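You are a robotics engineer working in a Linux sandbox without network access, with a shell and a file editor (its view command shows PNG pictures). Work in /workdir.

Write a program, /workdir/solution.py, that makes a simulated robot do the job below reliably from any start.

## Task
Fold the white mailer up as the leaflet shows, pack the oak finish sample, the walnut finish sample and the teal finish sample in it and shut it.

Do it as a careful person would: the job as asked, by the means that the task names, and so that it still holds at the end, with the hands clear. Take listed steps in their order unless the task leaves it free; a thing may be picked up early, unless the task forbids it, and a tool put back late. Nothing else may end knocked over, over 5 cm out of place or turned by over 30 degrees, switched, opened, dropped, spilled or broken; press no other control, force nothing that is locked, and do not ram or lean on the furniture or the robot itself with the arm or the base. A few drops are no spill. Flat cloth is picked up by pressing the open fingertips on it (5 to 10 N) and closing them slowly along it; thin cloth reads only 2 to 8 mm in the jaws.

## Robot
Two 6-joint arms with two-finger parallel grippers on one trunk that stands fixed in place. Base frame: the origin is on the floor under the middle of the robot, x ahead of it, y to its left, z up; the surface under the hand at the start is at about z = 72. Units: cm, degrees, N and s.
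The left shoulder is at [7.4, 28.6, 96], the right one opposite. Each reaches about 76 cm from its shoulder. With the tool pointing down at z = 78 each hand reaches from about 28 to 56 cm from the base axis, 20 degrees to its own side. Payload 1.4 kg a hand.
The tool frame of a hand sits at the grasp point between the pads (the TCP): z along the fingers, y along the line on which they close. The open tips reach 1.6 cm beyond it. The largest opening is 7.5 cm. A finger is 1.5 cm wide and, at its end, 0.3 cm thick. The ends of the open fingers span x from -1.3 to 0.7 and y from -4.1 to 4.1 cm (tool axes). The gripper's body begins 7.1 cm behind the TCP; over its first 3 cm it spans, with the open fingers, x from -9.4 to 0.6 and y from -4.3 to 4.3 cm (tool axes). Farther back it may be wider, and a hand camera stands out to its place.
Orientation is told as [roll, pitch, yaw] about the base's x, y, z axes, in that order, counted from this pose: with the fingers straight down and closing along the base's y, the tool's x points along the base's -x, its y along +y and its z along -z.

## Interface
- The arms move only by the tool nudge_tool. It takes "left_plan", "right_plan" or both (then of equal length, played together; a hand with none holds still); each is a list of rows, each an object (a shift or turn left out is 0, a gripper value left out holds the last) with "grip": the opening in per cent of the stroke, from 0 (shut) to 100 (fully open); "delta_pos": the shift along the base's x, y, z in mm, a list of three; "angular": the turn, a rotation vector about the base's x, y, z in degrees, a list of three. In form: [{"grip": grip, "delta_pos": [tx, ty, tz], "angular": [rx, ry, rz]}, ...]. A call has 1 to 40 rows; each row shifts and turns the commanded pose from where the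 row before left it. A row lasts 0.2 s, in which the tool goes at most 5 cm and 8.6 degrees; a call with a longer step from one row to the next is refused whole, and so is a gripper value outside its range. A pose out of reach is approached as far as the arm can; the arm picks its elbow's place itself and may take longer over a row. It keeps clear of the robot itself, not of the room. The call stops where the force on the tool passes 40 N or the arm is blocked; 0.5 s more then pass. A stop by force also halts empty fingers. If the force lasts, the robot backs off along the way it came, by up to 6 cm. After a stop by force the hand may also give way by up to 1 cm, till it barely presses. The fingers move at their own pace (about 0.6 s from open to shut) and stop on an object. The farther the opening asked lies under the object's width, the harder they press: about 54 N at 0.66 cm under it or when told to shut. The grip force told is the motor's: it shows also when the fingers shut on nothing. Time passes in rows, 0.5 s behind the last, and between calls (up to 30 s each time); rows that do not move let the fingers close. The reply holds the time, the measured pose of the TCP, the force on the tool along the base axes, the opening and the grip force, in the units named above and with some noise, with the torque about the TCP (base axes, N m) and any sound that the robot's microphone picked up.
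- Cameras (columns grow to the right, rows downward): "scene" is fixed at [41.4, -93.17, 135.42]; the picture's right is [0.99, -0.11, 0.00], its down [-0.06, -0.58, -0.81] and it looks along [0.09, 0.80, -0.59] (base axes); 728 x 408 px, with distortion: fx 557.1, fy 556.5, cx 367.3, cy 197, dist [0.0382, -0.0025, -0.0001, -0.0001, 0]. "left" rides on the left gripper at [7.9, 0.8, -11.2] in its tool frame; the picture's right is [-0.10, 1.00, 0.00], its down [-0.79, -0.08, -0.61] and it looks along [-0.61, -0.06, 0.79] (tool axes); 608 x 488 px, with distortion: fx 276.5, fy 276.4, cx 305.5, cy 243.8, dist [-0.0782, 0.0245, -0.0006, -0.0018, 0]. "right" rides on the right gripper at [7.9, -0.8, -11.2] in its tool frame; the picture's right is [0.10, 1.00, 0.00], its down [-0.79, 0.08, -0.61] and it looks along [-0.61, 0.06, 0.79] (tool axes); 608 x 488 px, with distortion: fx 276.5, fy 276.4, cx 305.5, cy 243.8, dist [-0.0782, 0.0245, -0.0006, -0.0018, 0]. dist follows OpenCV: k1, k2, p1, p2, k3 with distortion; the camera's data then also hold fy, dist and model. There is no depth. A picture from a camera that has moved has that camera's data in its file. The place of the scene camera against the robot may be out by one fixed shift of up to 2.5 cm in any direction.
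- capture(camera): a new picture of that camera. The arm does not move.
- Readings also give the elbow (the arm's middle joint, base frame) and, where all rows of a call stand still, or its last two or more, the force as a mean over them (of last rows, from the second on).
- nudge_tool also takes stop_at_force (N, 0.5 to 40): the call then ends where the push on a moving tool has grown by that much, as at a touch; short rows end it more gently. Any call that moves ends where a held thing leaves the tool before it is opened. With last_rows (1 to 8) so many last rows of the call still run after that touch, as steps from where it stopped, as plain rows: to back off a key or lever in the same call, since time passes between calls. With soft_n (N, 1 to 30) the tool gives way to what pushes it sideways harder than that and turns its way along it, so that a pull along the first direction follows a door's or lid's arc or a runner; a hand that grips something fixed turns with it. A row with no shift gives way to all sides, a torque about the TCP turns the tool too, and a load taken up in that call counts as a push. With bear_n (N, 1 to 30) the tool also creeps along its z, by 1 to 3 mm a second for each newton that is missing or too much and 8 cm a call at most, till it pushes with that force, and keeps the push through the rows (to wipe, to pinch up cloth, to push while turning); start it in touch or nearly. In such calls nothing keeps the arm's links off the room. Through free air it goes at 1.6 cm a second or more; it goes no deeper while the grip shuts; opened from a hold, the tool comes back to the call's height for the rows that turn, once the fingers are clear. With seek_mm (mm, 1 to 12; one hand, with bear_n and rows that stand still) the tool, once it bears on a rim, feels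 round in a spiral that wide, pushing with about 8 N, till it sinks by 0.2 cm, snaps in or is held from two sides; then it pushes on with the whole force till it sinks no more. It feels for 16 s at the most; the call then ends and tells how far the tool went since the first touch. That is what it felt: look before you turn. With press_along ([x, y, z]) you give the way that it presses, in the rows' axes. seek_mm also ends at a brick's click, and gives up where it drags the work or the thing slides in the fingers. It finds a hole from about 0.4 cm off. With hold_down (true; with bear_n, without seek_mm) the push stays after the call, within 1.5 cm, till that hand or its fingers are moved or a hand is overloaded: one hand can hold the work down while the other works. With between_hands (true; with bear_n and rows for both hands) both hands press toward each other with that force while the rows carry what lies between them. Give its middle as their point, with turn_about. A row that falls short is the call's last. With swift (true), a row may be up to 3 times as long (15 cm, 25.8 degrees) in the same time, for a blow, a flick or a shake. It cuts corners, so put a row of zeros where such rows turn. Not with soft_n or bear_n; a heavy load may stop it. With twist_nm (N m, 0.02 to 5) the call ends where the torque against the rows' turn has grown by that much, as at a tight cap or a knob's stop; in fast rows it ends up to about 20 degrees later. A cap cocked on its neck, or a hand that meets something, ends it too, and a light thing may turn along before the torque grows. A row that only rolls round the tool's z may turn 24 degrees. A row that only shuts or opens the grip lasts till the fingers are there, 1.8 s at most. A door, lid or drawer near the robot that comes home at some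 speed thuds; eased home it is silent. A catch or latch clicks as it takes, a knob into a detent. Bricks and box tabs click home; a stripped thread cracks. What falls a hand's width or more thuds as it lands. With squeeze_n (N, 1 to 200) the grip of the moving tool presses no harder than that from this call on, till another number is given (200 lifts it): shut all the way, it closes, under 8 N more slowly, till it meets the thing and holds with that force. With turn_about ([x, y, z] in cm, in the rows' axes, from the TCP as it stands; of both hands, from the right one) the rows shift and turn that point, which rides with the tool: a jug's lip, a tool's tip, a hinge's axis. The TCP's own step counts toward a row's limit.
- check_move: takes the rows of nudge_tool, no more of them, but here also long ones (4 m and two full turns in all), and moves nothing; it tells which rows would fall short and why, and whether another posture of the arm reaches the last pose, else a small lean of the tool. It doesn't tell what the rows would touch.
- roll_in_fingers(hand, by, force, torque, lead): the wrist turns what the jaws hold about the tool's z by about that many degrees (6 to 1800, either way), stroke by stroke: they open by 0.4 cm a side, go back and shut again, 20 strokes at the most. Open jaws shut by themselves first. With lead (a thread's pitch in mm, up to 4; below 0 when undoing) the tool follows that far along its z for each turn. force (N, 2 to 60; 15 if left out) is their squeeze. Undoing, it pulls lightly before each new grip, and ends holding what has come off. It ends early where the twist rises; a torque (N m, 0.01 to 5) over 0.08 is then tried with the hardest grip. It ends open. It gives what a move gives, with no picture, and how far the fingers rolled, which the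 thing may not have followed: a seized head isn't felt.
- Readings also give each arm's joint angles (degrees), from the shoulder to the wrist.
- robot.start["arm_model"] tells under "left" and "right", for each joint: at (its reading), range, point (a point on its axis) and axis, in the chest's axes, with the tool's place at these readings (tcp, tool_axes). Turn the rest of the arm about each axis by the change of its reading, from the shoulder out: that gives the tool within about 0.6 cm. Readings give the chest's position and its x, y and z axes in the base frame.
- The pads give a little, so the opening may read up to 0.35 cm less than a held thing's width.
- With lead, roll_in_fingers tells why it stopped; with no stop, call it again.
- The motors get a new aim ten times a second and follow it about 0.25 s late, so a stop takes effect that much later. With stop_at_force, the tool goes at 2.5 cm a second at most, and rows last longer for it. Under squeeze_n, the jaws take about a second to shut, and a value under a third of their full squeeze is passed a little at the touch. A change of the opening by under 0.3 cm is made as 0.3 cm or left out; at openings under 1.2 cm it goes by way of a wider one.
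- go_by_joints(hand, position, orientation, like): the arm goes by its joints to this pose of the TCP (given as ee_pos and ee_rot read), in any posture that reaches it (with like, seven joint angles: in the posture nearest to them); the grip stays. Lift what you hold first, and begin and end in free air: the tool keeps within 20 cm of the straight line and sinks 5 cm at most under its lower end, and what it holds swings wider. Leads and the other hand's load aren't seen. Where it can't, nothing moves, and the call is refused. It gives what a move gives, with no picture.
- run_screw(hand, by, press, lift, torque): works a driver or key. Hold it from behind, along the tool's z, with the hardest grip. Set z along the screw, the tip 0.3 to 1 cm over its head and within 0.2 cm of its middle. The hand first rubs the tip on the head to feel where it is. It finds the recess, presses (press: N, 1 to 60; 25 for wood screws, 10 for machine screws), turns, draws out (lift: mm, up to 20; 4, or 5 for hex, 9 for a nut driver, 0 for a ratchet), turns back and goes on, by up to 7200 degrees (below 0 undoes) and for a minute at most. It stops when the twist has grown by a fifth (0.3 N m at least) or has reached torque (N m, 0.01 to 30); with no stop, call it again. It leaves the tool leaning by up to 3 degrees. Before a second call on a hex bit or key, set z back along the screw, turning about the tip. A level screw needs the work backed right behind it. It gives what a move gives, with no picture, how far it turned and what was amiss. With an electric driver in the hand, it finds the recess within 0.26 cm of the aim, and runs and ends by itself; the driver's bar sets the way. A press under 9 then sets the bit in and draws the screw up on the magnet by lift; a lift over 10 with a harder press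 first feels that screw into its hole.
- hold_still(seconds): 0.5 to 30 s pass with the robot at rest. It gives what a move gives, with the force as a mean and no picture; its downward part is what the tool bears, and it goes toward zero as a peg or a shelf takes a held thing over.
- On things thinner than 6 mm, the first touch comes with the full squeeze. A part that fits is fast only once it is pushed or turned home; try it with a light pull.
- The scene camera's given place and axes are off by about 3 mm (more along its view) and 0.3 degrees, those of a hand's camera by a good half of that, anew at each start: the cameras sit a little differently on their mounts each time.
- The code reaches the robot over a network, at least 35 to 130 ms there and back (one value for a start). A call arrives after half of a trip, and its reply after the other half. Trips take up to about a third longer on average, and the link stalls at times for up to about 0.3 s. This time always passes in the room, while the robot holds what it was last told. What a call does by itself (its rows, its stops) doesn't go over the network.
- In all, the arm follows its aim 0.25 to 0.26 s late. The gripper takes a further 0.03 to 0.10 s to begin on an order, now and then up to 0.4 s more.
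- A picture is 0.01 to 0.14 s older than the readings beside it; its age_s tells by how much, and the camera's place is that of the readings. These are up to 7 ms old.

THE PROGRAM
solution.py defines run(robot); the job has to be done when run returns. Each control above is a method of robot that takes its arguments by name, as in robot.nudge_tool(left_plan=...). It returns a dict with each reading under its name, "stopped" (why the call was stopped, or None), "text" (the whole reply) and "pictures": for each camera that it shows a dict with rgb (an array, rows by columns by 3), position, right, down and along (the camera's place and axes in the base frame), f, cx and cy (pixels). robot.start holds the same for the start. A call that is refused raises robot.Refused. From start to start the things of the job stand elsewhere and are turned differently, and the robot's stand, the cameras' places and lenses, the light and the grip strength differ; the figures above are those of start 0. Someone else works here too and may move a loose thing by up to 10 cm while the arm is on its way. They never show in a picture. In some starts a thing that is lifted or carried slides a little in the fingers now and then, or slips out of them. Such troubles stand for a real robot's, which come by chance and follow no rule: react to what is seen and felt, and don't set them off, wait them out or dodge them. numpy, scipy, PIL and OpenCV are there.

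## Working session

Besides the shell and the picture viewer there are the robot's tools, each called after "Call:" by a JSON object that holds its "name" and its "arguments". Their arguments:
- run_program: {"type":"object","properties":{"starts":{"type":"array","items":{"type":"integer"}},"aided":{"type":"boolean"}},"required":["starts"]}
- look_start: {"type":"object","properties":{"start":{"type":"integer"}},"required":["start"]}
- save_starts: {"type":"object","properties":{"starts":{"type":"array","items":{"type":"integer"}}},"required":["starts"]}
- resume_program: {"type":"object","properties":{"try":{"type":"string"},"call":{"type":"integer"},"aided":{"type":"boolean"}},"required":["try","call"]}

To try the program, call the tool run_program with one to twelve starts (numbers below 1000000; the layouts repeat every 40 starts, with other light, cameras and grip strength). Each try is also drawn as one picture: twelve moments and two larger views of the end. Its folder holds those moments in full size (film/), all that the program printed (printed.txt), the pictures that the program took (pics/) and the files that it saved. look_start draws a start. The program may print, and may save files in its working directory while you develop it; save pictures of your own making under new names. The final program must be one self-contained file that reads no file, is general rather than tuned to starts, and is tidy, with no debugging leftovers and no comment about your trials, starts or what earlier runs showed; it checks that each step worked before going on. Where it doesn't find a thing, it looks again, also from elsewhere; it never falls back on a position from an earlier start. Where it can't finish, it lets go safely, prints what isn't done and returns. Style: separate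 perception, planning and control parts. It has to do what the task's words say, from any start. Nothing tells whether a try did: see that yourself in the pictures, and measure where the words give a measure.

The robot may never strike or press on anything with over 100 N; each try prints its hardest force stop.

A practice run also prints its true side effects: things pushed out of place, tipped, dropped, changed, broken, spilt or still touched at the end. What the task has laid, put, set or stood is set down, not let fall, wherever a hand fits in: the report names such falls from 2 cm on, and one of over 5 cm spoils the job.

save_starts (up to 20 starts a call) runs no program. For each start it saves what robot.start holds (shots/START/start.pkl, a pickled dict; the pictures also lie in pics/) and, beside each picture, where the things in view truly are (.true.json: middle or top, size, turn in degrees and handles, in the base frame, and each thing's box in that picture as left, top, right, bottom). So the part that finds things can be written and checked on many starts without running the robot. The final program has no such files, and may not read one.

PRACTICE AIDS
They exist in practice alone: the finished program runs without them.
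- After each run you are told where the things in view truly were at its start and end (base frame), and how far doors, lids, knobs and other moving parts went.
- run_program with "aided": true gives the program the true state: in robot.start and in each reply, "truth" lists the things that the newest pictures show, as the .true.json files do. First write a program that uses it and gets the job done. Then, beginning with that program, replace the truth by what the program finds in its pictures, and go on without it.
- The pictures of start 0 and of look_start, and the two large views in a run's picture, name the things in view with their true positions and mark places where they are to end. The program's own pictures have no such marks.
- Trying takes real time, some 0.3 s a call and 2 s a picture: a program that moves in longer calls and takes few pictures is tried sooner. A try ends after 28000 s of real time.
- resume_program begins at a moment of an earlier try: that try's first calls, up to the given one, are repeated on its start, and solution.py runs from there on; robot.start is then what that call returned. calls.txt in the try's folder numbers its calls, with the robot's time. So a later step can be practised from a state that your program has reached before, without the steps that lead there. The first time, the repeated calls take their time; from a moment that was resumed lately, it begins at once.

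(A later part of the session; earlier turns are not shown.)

```bash
cd /workdir; ls; wc -l src/*
```

```text
blank.py
build.py
dev.py
e1.py
e10.py
e11.py
e12.py
e13.py
e14.py
e15.py
e2.py
e3.py
e4.py
e5.py
e6.py
e6b.py
e7.py
e8.py
e9.py
fake.py
lg.sh
lg2.sh
lg3.sh
lib0.py
lib1.py
mk.sh
model.py
off.py
pb.py
pc.py
pics
res.py
resume.py
runs
shots
sm.sh
solution.py
src
src_bak_g
src_bak_h
start0
tmp
x1.py
z.png
   89 src/a_geometry.py
  172 src/b_models.py
  304 src/c_perception.py
  237 src/d_control.py
  113 src/e_plan.py
  755 src/f_job.py
   27 src/g_run.py
 1697 total
```

```bash
cd /workdir; cat src/a_geometry.py src/b_models.py
```

```text
"""Fold the white mailer, pack the three finish samples in it and shut it.

Parts: geometry, models (mailer, arm), perception, control, plan.
Units: cm, degrees, N. The mailer's frame lies on the table under the middle of its
base, with x toward the lid, y to the left and z up.
"""
from collections import Counter, namedtuple
from contextlib import suppress
from functools import partial

import cv2
import numpy as np
from scipy.spatial.transform import Rotation

X, Y, Z = np.eye(3)
WORLD = np.eye(4)
TABLE = 72.0
LEFT, RIGHT = 1, -1
NAME = {LEFT: "left", RIGHT: "right"}


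class Trouble(Exception):
    """A step did not work out."""


# ---------------------------------------------------------------- geometry

def vec(*values):
    return np.array(values, float)


def unit(v):
    return np.asarray(v, float) / np.linalg.norm(v)


def cos_sin(angle):
    return np.cos(np.radians(angle)), np.sin(np.radians(angle))


def rot(axis, angle):
    """Rotation matrix about a unit axis."""
    c, s = cos_sin(angle)
    x, y, z = axis
    k = np.array([[0, -z, y], [z, 0, -x], [-y, x, 0]])
    return np.eye(3) + s * k + (1 - c) * k @ k


def turned(vector):
    """Rotation matrix of a rotation vector."""
    angle = np.linalg.norm(vector)
    return rot(vector / angle, angle) if angle > 1e-9 else np.eye(3)


def turn_vector(R):
    return Rotation.from_matrix(R).as_rotvec(degrees=True)


def pose(R=np.eye(3), p=(0, 0, 0)):
    T = np.eye(4)
    T[:3, :3], T[:3, 3] = R, p
    return T


def about(point, R):
    return pose(R, point - R @ point)


def inverse(T):
    return pose(T[:3, :3].T, -T[:3, :3].T @ T[:3, 3])


def apply(T, points):
    return np.asarray(points, float) @ T[:3, :3].T + T[:3, 3]


def small_move(v):
    """Pose of three shifts and a rotation vector."""
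    return pose(turned(v[3:6]), v[:3])


def on_table(place):
    """Pose of (x, y, heading) on the table."""
    return pose(rot(Z, place[2]), (place[0], place[1], TABLE))


def wrap(angle, period=360):
    return (angle + period / 2) % period - period / 2


# ---------------------------------------------------------------- models of the mailer and the samples

CARD = 0.3


class Panel:
    """A convex piece of the blank. Its crease lies `reach` from the middle of the base,
    square to `out`, the way in which the panel points while the blank is flat."""

    def __init__(self, parent, out, reach, outline):
        self.parent, self.out, self.reach = parent, np.asarray(out, float), reach
        self.outline = corners = np.array(outline, float)
        sides = np.roll(corners, -1, 0) - corners
        lengths = np.linalg.norm(sides, axis=1)
        normals = np.c_[sides[:, 1], -sides[:, 0], np.zeros(len(sides))] / lengths[:, None]
        normals *= np.sign(((corners - corners.mean(0)) * normals[:, :2]).sum(1))[:, None]
        self.normals = np.vstack([Z, -Z, normals])
        self.offsets = np.r_[CARD, 0, (normals[:, :2] * corners).sum(1)]
        self.white = np.arange(len(self.normals)) < 2
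        self.rim = np.array([[*(corner + side * t / length), z, *(side / length), 0]
                             for corner, side, length in zip(corners, sides, lengths)
                             for t in np.arange(0.3 + (length - 0.6) % 0.7 / 2, length - 0.29, 0.7)
                             for z in (0, CARD)])
        self.axis = np.cross(self.out, Z)

    def mark_crease(self, out, reach):
        """Creases are white like the faces; cut edges are brown."""
        self.white |= (self.normals @ out > 0.999) & (abs(self.offsets - reach) < 0.01)


def make_panels():
    def rect(x0, x1, y0, y1):
        return [(x0, y0), (x1, y0), (x1, y1), (x0, y1)]

    tuck = [(23.12, 8.35), (26.9, 8.35), (28.15, 7.8), (28.75, 7.0), (28.97, 6.1)]
    ear = [(11.87, 9.49), (11.7, 12.3), (10.28, 14.8), (6.4, 14.8), (5.95, 14.5), (5.9, 9.49)]
    inner = [(-5.33, 17.0), (5.33, 17.0), (5.08, 23.36), (-5.08, 23.36)]
    wing = [(22.48, 8.75), (20.45, 14.37), (17.05, 14.37), (15.33, 13.27), (14.0, 12.1),
            (12.82, 10.55), (12.42, 8.75)]
    panels = {"base": Panel(None, -X, -5.65, rect(-5.65, 5.65, -9.83, 9.83)),
              "front wall": Panel("base", -X, 5.65, rect(-12.13, -5.65, -9.49, 9.49)),
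              "back wall": Panel(None, X, 5.65, rect(5.65, 12.12, -9.49, 9.49)),
              "lid": Panel("back wall", X, 12.12, rect(12.12, 23.12, -8.75, 8.75)),
              "tuck": Panel("lid", X, 23.12, tuck + [(x, -y) for x, y in tuck[::-1]])}
    for s, side in NAME.items():
        for name, parent, reach, outline in (
                ("front ear", "front wall", 9.49, [(-x, y) for x, y in ear]),
                ("back ear", "back wall", 9.49, ear),
                ("outer wall", "base", 9.83, rect(-5.79, 5.79, 9.83, 16.33)),
                ("wall top", f"{side} outer wall", 16.33, rect(-5.35, 5.35, 16.33, 17.0)),
                ("inner wall", f"{side} wall top", 17.0, inner),
                ("wing", "lid", 8.75, wing)):
            panels[f"{side} {name}"] = Panel(parent, s * Y, reach, [(x, s * y) for x, y in outline])
    for panel in panels.values():
        panel.mark_crease(-panel.out, -panel.reach)
        if panel.parent:
            panels[panel.parent].mark_crease(panel.out, panel.reach)
    return panels


PANELS = make_panels()


def panel_poses(angles):
    """Where each panel has gone from the flat blank (crease angles: 0 flat, 90 shut).
    The base and the back wall both turn about the crease between them, against the table."""
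    poses = {}
    for name, panel in PANELS.items():
        crease = panel.out * panel.reach + CARD / 2 * Z
        poses[name] = poses.get(panel.parent, WORLD) @ about(crease, rot(panel.axis, angles[name]))
    return poses


SAMPLES = ("oak", "walnut", "teal")
SAMPLE = vec(8.0, 5.2, 1.6)
LABEL, LABEL_OFFSET = vec(5.0, 1.45), 1.17
BOARD = 1.4


# ---------------------------------------------------------------- model of an arm

TIP = vec(0, 0, 1.6)


def block(xs, ys, zs):
    return np.array([(x, y, z) for x in xs for y in ys for z in zs], float)


def hand_shapes(opening):
    """Convex parts of a gripper, in the tool's frame."""
    fingers = [np.vstack([block((front, 0.65), (s * opening / 2, s * (opening / 2 + thick)), [z])
                          for z, front, thick in ((1.6, -0.6, 0.25), (-3.5, -5.2, 1.45), (-6.9, -6.5, 2.35))])
               for s in (1, -1)]
    return fingers + [block((-9.6, 0.6), (-4.6, 4.6), (-6.3, -10)), block((-7.4, -1.3), (-3, 3), (-10, -25))]


class Arm:
    """Kinematics of one arm, as its motors read it and as it truly stands.

    `error` holds what sets the two apart: six joint offsets, the shift and tilt of the
    arm's foot, and the shift and turn of the hand camera on its mount."""

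    JOINTS = [0, 1, 3, 4, 5, 6]
    STIFFNESS = vec(80, 80, 80, 12, 10, 10)         # N m per radian, of the servos
    FLEX = vec(0, 0.03, 0.08, 0.5, 0.3, 0)          # degrees per N m, behind the motors
    MASSES = (1.3, 0.85, 0.46, 0.36, 0.55)          # kg, from the upper arm to the hand
    ERROR = np.r_[np.zeros(10), -0.7, np.zeros(7)]
    SPREAD = vec(0.8, 0.5, 0.5, 2.8, 2.5, 2.5, 1.2, 0.4, 0.3, 0.25, 0.3, 0.05,
                 0.2, 0.2, 0.2, 0.15, 0.15, 0.15)

    def __init__(self, model, chest):
        self.zero = np.array(model["at"])[self.JOINTS]
        self.limits = np.array(model["range"])[self.JOINTS]
        self.points = np.array(model["point"])[self.JOINTS] + chest
        self.axes = [unit(model["axis"][j]) for j in self.JOINTS]
        axes = Rotation.from_matrix(np.array(model["tool_axes"]).T).as_matrix()
        self.tool = pose(axes, np.array(model["tcp"]) + chest)

    def chain(self, joints):
        """Pose of the tool, with a point on each joint's axis and these axes."""
        T, points, axes = np.eye(4), [], []
        for point, axis, angle in zip(self.points, self.axes, joints - self.zero):
            points.append(apply(T, point))
            axes.append(T[:3, :3] @ axis)
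            T = T @ about(point, rot(axis, angle))
        return T @ self.tool, np.array(points), np.array(axes)

    def solve(self, goal, joints):
        for _ in range(30):
            T, points, axes = self.chain(joints)
            miss = np.r_[goal[:3, 3] - T[:3, 3], 0.35 * turn_vector(goal[:3, :3] @ T[:3, :3].T)]
            if np.linalg.norm(miss) < 0.005:
                break
            J = np.vstack([np.cross(axes, T[:3, 3] - points).T, 20 * axes.T])
            step = np.degrees(np.linalg.solve(J.T @ J + 0.5 * np.eye(6), J.T @ miss))
            joints = np.clip(joints + step * min(1, 25 / abs(step).max()), *self.limits.T)
        return joints

    def torques(self, joints, force, point):
        _, points, axes = self.chain(joints)
        return np.cross(axes, point - points) @ force / 100

    def sag(self, joints):
        T, points, axes = self.chain(joints)
        centres = [*(points[1:-1] + points[2:]) / 2, apply(T, (-3, 0, -10))]
        return self.FLEX * sum(-0.0981 * mass * np.cross(axes, centre - points)[:, 2] * (np.arange(6) <= link)
                               for link, (mass, centre) in enumerate(zip(self.MASSES, centres), 1))

    def foot(self, error):
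        middle = pose(p=self.points[0])
        return middle @ small_move(error[6:12]) @ inverse(middle)

    def true_tool(self, joints, error):
        return self.foot(error) @ self.chain(joints + error[:6])[0]

    def aim(self, goal, force, point, joints, error):
        """The pose to command so that the tool truly stands at `goal` and presses with
        `force` at `point`; also the joint readings there. Where the arm would be stretched
        too far, the wrist leans toward the shoulder."""
        inward = unit(np.cross(Z, self.points[0] - point))
        for lean in range(0, 60, 3):
            leant = inverse(self.foot(error)) @ about(point, rot(inward, lean)) @ goal
            true = self.solve(leant, joints + error[:6])
            if abs(self.chain(true)[0] - leant).max() < 0.02 and true[2] - error[2] > 32 and true[3] - error[3] < 82:
                break
        else:
            raise Trouble("a pose is out of reach")
        torques = self.torques(true, force, point)
        joints = true - error[:6] - self.sag(true) + self.FLEX * torques
        return self.chain(joints + np.degrees(torques / self.STIFFNESS))[0], joints
```

```bash
cd /workdir; cat src/c_perception.py
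```

```text
# ---------------------------------------------------------------- perception

class View:
    """A picture without lens distortion, with maps of what tells card from plywood."""

    def __init__(self, picture):
        self.focal = vec(picture["f"], picture.get("fy", picture["f"]))
        self.centre = vec(picture["cx"], picture["cy"])
        lens = np.array([[self.focal[0], 0, self.centre[0]], [0, self.focal[1], self.centre[1]], Z])
        self.rgb = cv2.undistort(np.asarray(picture["rgb"]), lens, np.array(picture.get("dist", np.zeros(5)), float))
        axes = np.c_[picture["right"], picture["down"], picture["along"]]
        self.read_pose = pose(Rotation.from_matrix(axes).as_matrix(), picture["position"])
        self.log = np.log(cv2.GaussianBlur(self.rgb.astype(np.float32), (0, 0), 0.6) + 8)
        self.blue = self.log[..., 2] - self.log[..., 0]
        self.light = np.ascontiguousarray(self.log[..., 1])
        bright = np.percentile(self.light, 90)
        dark = cv2.morphologyEx((self.light < bright - 1.3).astype(np.uint8), cv2.MORPH_OPEN, np.ones((7, 7)))
        self.clear = 1 - cv2.dilate(dark, np.ones((7, 7))).astype(np.float32)
        self.wood = np.percentile(self.blue[self.light > bright - 0.55], 25)
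        self.card = np.clip((self.blue - self.wood - 0.05) / 0.07, 0, 1)

    def hide(self, points):
        """Leaves out what a convex body, given in the camera's frame, covers."""
        ahead = points[points[:, 2] > 1]
        if len(ahead) > 2:
            hull = cv2.convexHull(np.round(self.pixels(ahead)).astype(np.int32))
            cv2.fillConvexPoly(self.clear, hull, 0)
            cv2.polylines(self.clear, [hull], True, 0, 9)

    def pixels(self, points):
        return points[..., :2] / np.maximum(points[..., 2:], 0.1) * self.focal + self.centre

    def rays(self, pixels):
        return np.c_[(pixels - self.centre) / self.focal, np.ones(len(pixels))]

    @staticmethod
    def read(image, pixels):
        return cv2.remap(image, pixels.astype(np.float32), None, cv2.INTER_LINEAR)

    def profiles(self, image, pixels, normals, radius):
        """Values of a map on a line through each pixel, averaged a little sideways."""
        line = pixels[:, None] + np.arange(-radius, radius + 1)[:, None] * normals[:, None]
        side = (normals[:, ::-1] * (1, -1))[:, None]
        return sum(self.read(image, line + k * side) for k in (-1.5, 0, 1.5)) / 3

    def card_ends(self, rim, radius):
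        """How surely the card ends at each step along the normals of a predicted rim."""
        blue, light, card, clear = (self.profiles(image, rim.pixels, rim.normals, radius + 4)
                                    for image in (self.blue, self.light, self.card, self.clear))

        def at(values, k):
            return values[:, 4 + k:values.shape[1] - 4 + k]

        warmer = sum(w * (at(blue, -k) - at(blue, k)) for k, w in ((1, 0.4), (2, 0.35), (3, 0.25)))
        darker = at(light, -1) - at(light, 1)
        step = np.where(rim.cut[:, None], darker, abs(darker)) * np.clip(warmer / 0.04, 0, 1)
        clear = at(clear, 0) > 0.99
        return np.maximum(warmer + 0.3 * step, 0), np.maximum(at(card, -2), at(card, -4)) * clear, clear[:, radius]


def sample_name(colour):
    """The sample that has this colour (logarithmic, against its white label), if any."""
    red, green, blue = colour
    if max(red, green) - min(red, blue) > 0.25:
        return "teal" if green > red + 0.2 else "walnut" if green < -0.75 else "oak"
    return None


def sample_at(view, top):
    pixels = view.pixels(apply(top, block(np.linspace(-2.8, 2.8, 29), np.linspace(-2, 2, 21), [0])))[None]
    colours = view.read(view.log, pixels)[0]
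    return sample_name(np.median(colours, axis=0) - np.percentile(colours, 93, axis=0))


def find_samples(view, plane, span):
    """The samples whose tops lie in a plane (its pose in the camera's frame), within `span` of
    its origin. They are found by their white labels and told apart by their colours."""
    def disc(size):
        return cv2.getStructuringElement(cv2.MORPH_ELLIPSE, (size, size))

    def colours(centre, axes, alongs, acrosses):
        spots = centre + np.array([(a, b) for a in alongs for b in acrosses]) @ axes
        return view.read(view.log, view.pixels(apply(plane, np.c_[spots, np.zeros(len(spots))]))[None])[0]

    scale = 8
    grid = np.arange(-span, span, 1 / scale)
    spots = np.stack(np.meshgrid(grid, grid, [0]), -1)[:, :, 0]
    white = view.read(view.log, view.pixels(apply(plane, spots))).min(2)
    white = cv2.morphologyEx(white, cv2.MORPH_CLOSE, disc(7))
    excess = cv2.morphologyEx(white, cv2.MORPH_TOPHAT, disc(23))
    _, patches, stats, _ = cv2.connectedComponentsWithStats((excess > 0.36).astype(np.uint8))
    found = {}
    for i in np.flatnonzero(abs(stats[:, 4] / scale ** 2 - 11) < 6):
        patch = patches == i
        points = spots[patch & (white > np.percentile(white[patch], 75) - 0.33)][:, :2]
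        centre = points.mean(0)
        variances, axes = np.linalg.eigh(np.cov(points.T))
        axes = axes.T[::-1]
        if (abs(np.sqrt(12 * variances[::-1]) - LABEL) > (0.75, 0.5)).any():
            continue
        alongs = np.linspace(-3.2, 3.2, 9)
        own = np.median(colours(centre, axes, (-3.4, -3.1, 3.1, 3.4), (-0.5, 0, 0.5)), axis=0)
        unlike = [abs(colours(centre, axes, alongs, k * vec(1.9, 2.4, 2.9, 3.3)) - own).mean() for k in (1, -1)]
        name = sample_name(own - np.percentile(colours(centre, axes, alongs / 1.5, (-0.5, 0, 0.5)), 85, axis=0))
        if name and min(unlike) < 0.15:
            centre = centre + axes[1] * LABEL_OFFSET * np.sign(unlike[1] - unlike[0])
            found[name] = np.r_[centre, np.degrees(np.arctan2(axes[0, 1], axes[0, 0]))]
    return found


Rim = namedtuple("Rim", "panels points pixels normals cut")


def cast(poses, rays):
    """Depth at which each camera ray meets the mailer, and whether that spot is white."""
    depth, white = np.full(len(rays), np.inf), np.zeros(len(rays), bool)
    for panel, T in zip(PANELS.values(), poses):
        normals = panel.normals @ T[:3, :3].T
        slope = rays @ normals.T + 1e-9
        reach = (panel.offsets + normals @ T[:3, 3]) / slope
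        entry = np.where(slope < 0, reach, -np.inf)
        near = entry.max(1)
        hit = (near < np.where(slope > 0, reach, np.inf).min(1)) & (near > 0) & (near < depth)
        depth[hit], white[hit] = near[hit], panel.white[entry[hit].argmax(1)]
    return depth, white


def placed(poses, panels, points):
    return np.einsum("nij,nj->ni", poses[panels, :3, :3], points) + poses[panels, :3, 3]


def predict_rim(view, poses):
    """Points at which white card should border on a cut edge or on what lies behind.
    `poses` are the panels' in the camera's frame; the normals point away from the white."""
    rim = np.vstack([panel.rim for panel in PANELS.values()])
    panels = np.concatenate([[i] * len(panel.rim) for i, panel in enumerate(PANELS.values())])
    points = placed(poses, panels, rim[:, :3])
    pixels = view.pixels(points)
    along = view.pixels(placed(poses, panels, rim[:, :3] + 0.7 * rim[:, 3:])) - pixels
    spacing = np.linalg.norm(along, axis=1)
    keep = (points[:, 2] > 4) & (spacing > 1.5) & (abs(pixels - view.centre) < view.centre - 8).all(1)
    panels, rim, points, pixels = panels[keep], rim[keep], points[keep], pixels[keep]
    normals = (along[keep] / spacing[keep, None])[:, ::-1] * (1, -1)
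    offsets = vec(-2.5, -0.4, 0.4, 1.8)[:, None, None]
    hit, white = (a.reshape(4, -1) for a in cast(poses, view.rays((pixels + offsets * normals).reshape(-1, 2))))
    flip = white[2]
    border = np.where(flip, white[3] & ~white[1] & ~white[0], white[0] & white[1] & ~white[3])
    keep = border & (np.minimum(hit[1], hit[2]) > points[:, 2] - 0.35)
    cut = np.isfinite(np.where(flip, hit[0], hit[3]))
    normals[flip] *= -1
    eye, spots = inverse(poses[0])[:3, 3], apply(inverse(poses[0]), points)
    behind = eye + (spots - eye) * (eye[2] / np.maximum(eye[2] - spots[:, 2], 1e-3))[:, None]
    foot = (spots[:, 2] < 0.4) & (poses[panels, :3, 2] @ poses[0, :3, 2] < 0.5)
    keep &= cut | ((np.linalg.norm(behind, axis=1) < 45) & ~foot)
    return Rim(panels[keep], rim[keep, :3], pixels[keep], normals[keep], cut[keep])


def rim_support(view, rim, tolerance):
    """For each rim point: 1 if the picture shows it, -1 if not, 0 if it is hidden."""
    if not len(rim.pixels):
        return np.zeros(0)
    drop, card, clear = view.card_ends(rim, tolerance)
    return np.where((drop * card).max(1) > 0.055, 1, -1) * clear


class Tracker:
    """Keeps the mailer's place and crease angles and both arms' errors, as a Kalman
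    filter fed by fits of the mailer's model to the hand cameras' pictures."""

    SCATTER = vec(0.08, 0.08, 0.08, 0.15, 0.15, 0.15, 0.05, 0.3, 0.3)   # of camera and base, per picture
    SLOT = {LEFT: np.arange(3, 21), RIGHT: np.arange(21, 39)}

    def __init__(self, start):
        chest = np.array(start["chest position"], float)
        self.arms = {s: Arm(start["arm_model"][name], chest) for s, name in NAME.items()}
        self.mounts = {s: inverse(self.arms[s].tool) @ View(start["pictures"][name]).read_pose
                       for s, name in NAME.items()}
        self.state = np.r_[40, 12, 0, Arm.ERROR, Arm.ERROR]
        self.covariance = np.diag(np.r_[0, 0, 0, Arm.SPREAD, Arm.SPREAD] ** 2)
        self.angles = dict.fromkeys(PANELS, 0.0)
        self.spreads = {}

    @property
    def place(self):
        return self.state[:3].copy()

    def error(self, s):
        return self.state[self.SLOT[s]]

    def expect(self, place, shift, turn):
        """The mailer should now be at `place`, give or take so much."""
        self.state[:3] = place
        self.covariance[:3, :3] += np.diag(vec(shift, shift, turn) ** 2)

    def joints_of(self, s, view, near):
        """Joint angles at a picture, with the sag under the arm's weight."""
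        joints = self.arms[s].solve(view.read_pose @ inverse(self.mounts[s]), near)
        return joints + self.arms[s].sag(joints)

    def camera(self, s, joints, error):
        return self.arms[s].true_tool(joints, error) @ self.mounts[s] @ small_move(error[12:])

    def search(self, view, camera, angles, shift, turn):
        """Likely places of the mailer within `shift` and `turn` of where it is thought to be."""
        poses = np.array(list(panel_poses(angles).values()))
        eye = inverse(on_table(self.place)) @ camera
        aloft = pose(rot(X, 180), (8, 0, 45))
        if max(angles.values()) > 15:
            aloft = eye.copy()
            ahead = unit(vec(2, 0, 4) - eye[:3, 3])
            across = unit(np.cross(ahead, eye[:3, 1] + 0.01))
            aloft[:3, :3] = np.c_[-across, np.cross(across, ahead), ahead]
        seen = inverse(aloft) @ poses
        rim = predict_rim(view, seen)
        depth = placed(seen, rim.panels, rim.points)[:, 2:]
        step = rim.normals * view.focal / depth
        outer = view.rays(rim.pixels + step)
        free = np.flatnonzero(np.isinf(cast(seen, outer)[0]))[::2]
        probes = np.vstack([apply(aloft, (rays * depth)[free]) for rays in (view.rays(rim.pixels - step), outer)])
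        card = cv2.GaussianBlur((2 * view.card - 1) * view.clear, (0, 0), 3)
        grid = np.arange(-shift, shift + 0.1, max(1, shift / 16))
        shifts = np.stack(np.meshgrid(grid, grid, [0]), -1).reshape(-1, 3)
        found, back = [], inverse(camera)
        for heading in self.place[2] + np.arange(-turn, turn + 0.1, max(4, turn / 30)):
            points = apply(back @ on_table((*self.place[:2], heading)), probes)
            values = view.read(card, view.pixels(points + (shifts @ back[:3, :3].T)[:, None]))
            inside, outside = np.split(values, 2, axis=1)
            scores = np.minimum(inside, -outside).sum(1) + 0.25 * (inside - outside).sum(1)
            found.append((scores.max(), np.r_[self.place[:2] + shifts[scores.argmax(), :2], heading]))
        return [place for _, place in sorted(found, key=lambda entry: -entry[0])]

    def scan(self, view, base, angles, name, choices):
        """The angle of one crease that the picture bears out best."""
        scores = [rim_support(view, predict_rim(view, base @ np.array(list(
            panel_poses({**angles, name: choice}).values()))), 3).sum() for choice in choices]
        return float(choices[np.argmax(np.convolve(np.pad(scores, 1, "edge"), (1, 3, 1), "valid"))])

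    def fit(self, s, view, joints, place, angles, loose):
        """Fits the model to a picture, beginning at `place` and `angles`; `loose` gives the
        spread of the creases that may be off. Returns None if too little is in view."""
        own, count = np.r_[0:3, self.SLOT[s]], len(self.state)
        prior = np.r_[self.state, np.zeros(9), [angles[name] for name in loose]]
        covariance = np.diag(np.r_[np.zeros(count), self.SCATTER, list(loose.values())] ** 2)
        covariance[:count, :count] = self.covariance
        information = np.linalg.inv(covariance)
        active = np.r_[own, count:len(prior)]

        def base_at(v):
            camera = self.camera(s, joints, v[self.SLOT[s]]) @ small_move(v[count:count + 6])
            return inverse(camera) @ on_table(v) @ small_move(np.r_[0, 0, v[count + 6:count + 9], 0])

        def folds_at(v):
            return np.array(list(panel_poses({**angles, **dict(zip(loose, v[count + 9:]))}).values()))

        value, spread = np.r_[place, prior[3:]], covariance
        for shrink in (1, 0.6, 0.35, 0.2, 0.1, 0.05):
            base, folds = base_at(value), folds_at(value)
            rim = predict_rim(view, base @ folds)
            if len(rim.pixels) < 12:
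                return None
            J = np.zeros((len(rim.pixels), len(prior)))
            for i in active:
                nudged = value + 0.01 * (np.arange(len(prior)) == i)
                poses = base_at(nudged) @ folds if i < count + 9 else base @ folds_at(nudged)
                J[:, i] = ((view.pixels(placed(poses, rim.panels, rim.points)) - rim.pixels) * rim.normals).sum(1) * 100
            doubt = np.clip(np.sqrt(((J @ covariance) * J).sum(1)), 0, 22) * shrink
            radius = int(2 * doubt.max() + 5)
            drop, card, clear = view.card_ends(rim, radius)
            strength = np.minimum(drop, 0.2) * card * (drop >= np.roll(drop, 1, 1)) * (drop > np.roll(drop, -1, 1))
            strength[:, [0, -1]] = 0
            noise = np.hypot(0.7, 0.06 * view.focal[0] / placed(base @ folds, rim.panels, rim.points)[:, 2])
            step, rows = np.zeros(len(prior)), np.arange(len(J))
            for narrow in (1, 0.8, 0.6, 0.45):
                width = np.hypot(1.5 * noise, 1.5 * narrow * doubt)
                off = np.arange(-radius, radius + 1) - (J @ step)[:, None]
                pick = np.clip((strength * np.exp(-0.5 * (off / width[:, None]) ** 2)).argmax(1), 1, 2 * radius - 1)
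                before, peak, after = (drop[rows, pick + k] for k in (-1, 0, 1))
                miss = pick - radius + np.clip(0.5 * (before - after) / np.minimum(before - 2 * peak + after, -1e-6), -1, 1)
                weight = (strength[rows, pick] > 0.05) * clear / (1 + ((miss - J @ step) / width) ** 2) ** 2
                weight /= (2 * noise) ** 2 + (0.7 * narrow * doubt) ** 2
                spread = np.linalg.inv(information + J.T @ (J * weight[:, None]))
                step = spread @ (J.T @ (weight * miss) + information @ (prior - value))
            value = value + step
        rim = predict_rim(view, base_at(value) @ folds_at(value))
        support = rim_support(view, rim, 1)
        return Fit(value[:count], spread[:count, :count], {**angles, **dict(zip(loose, value[count + 9:]))},
                   dict(zip(loose, np.sqrt(np.diag(spread))[count + 9:])), rim, support, base_at(value))

    def accept(self, fit):
        self.state, self.covariance, self.angles, self.spreads = fit[:4]


class Fit(namedtuple("Fit", "state covariance angles spreads rim support base")):
    def share(self, *names):
        """How much of the predicted rim (of these panels) the picture shows."""
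        chosen = [i for i, name in enumerate(PANELS) if name in names or not names]
        support = self.support[np.isin(self.rim.panels, chosen)]
        return (support > 0).sum() / (abs(support).sum() + 2)

    @property
    def score(self):
        return self.support.sum()
```

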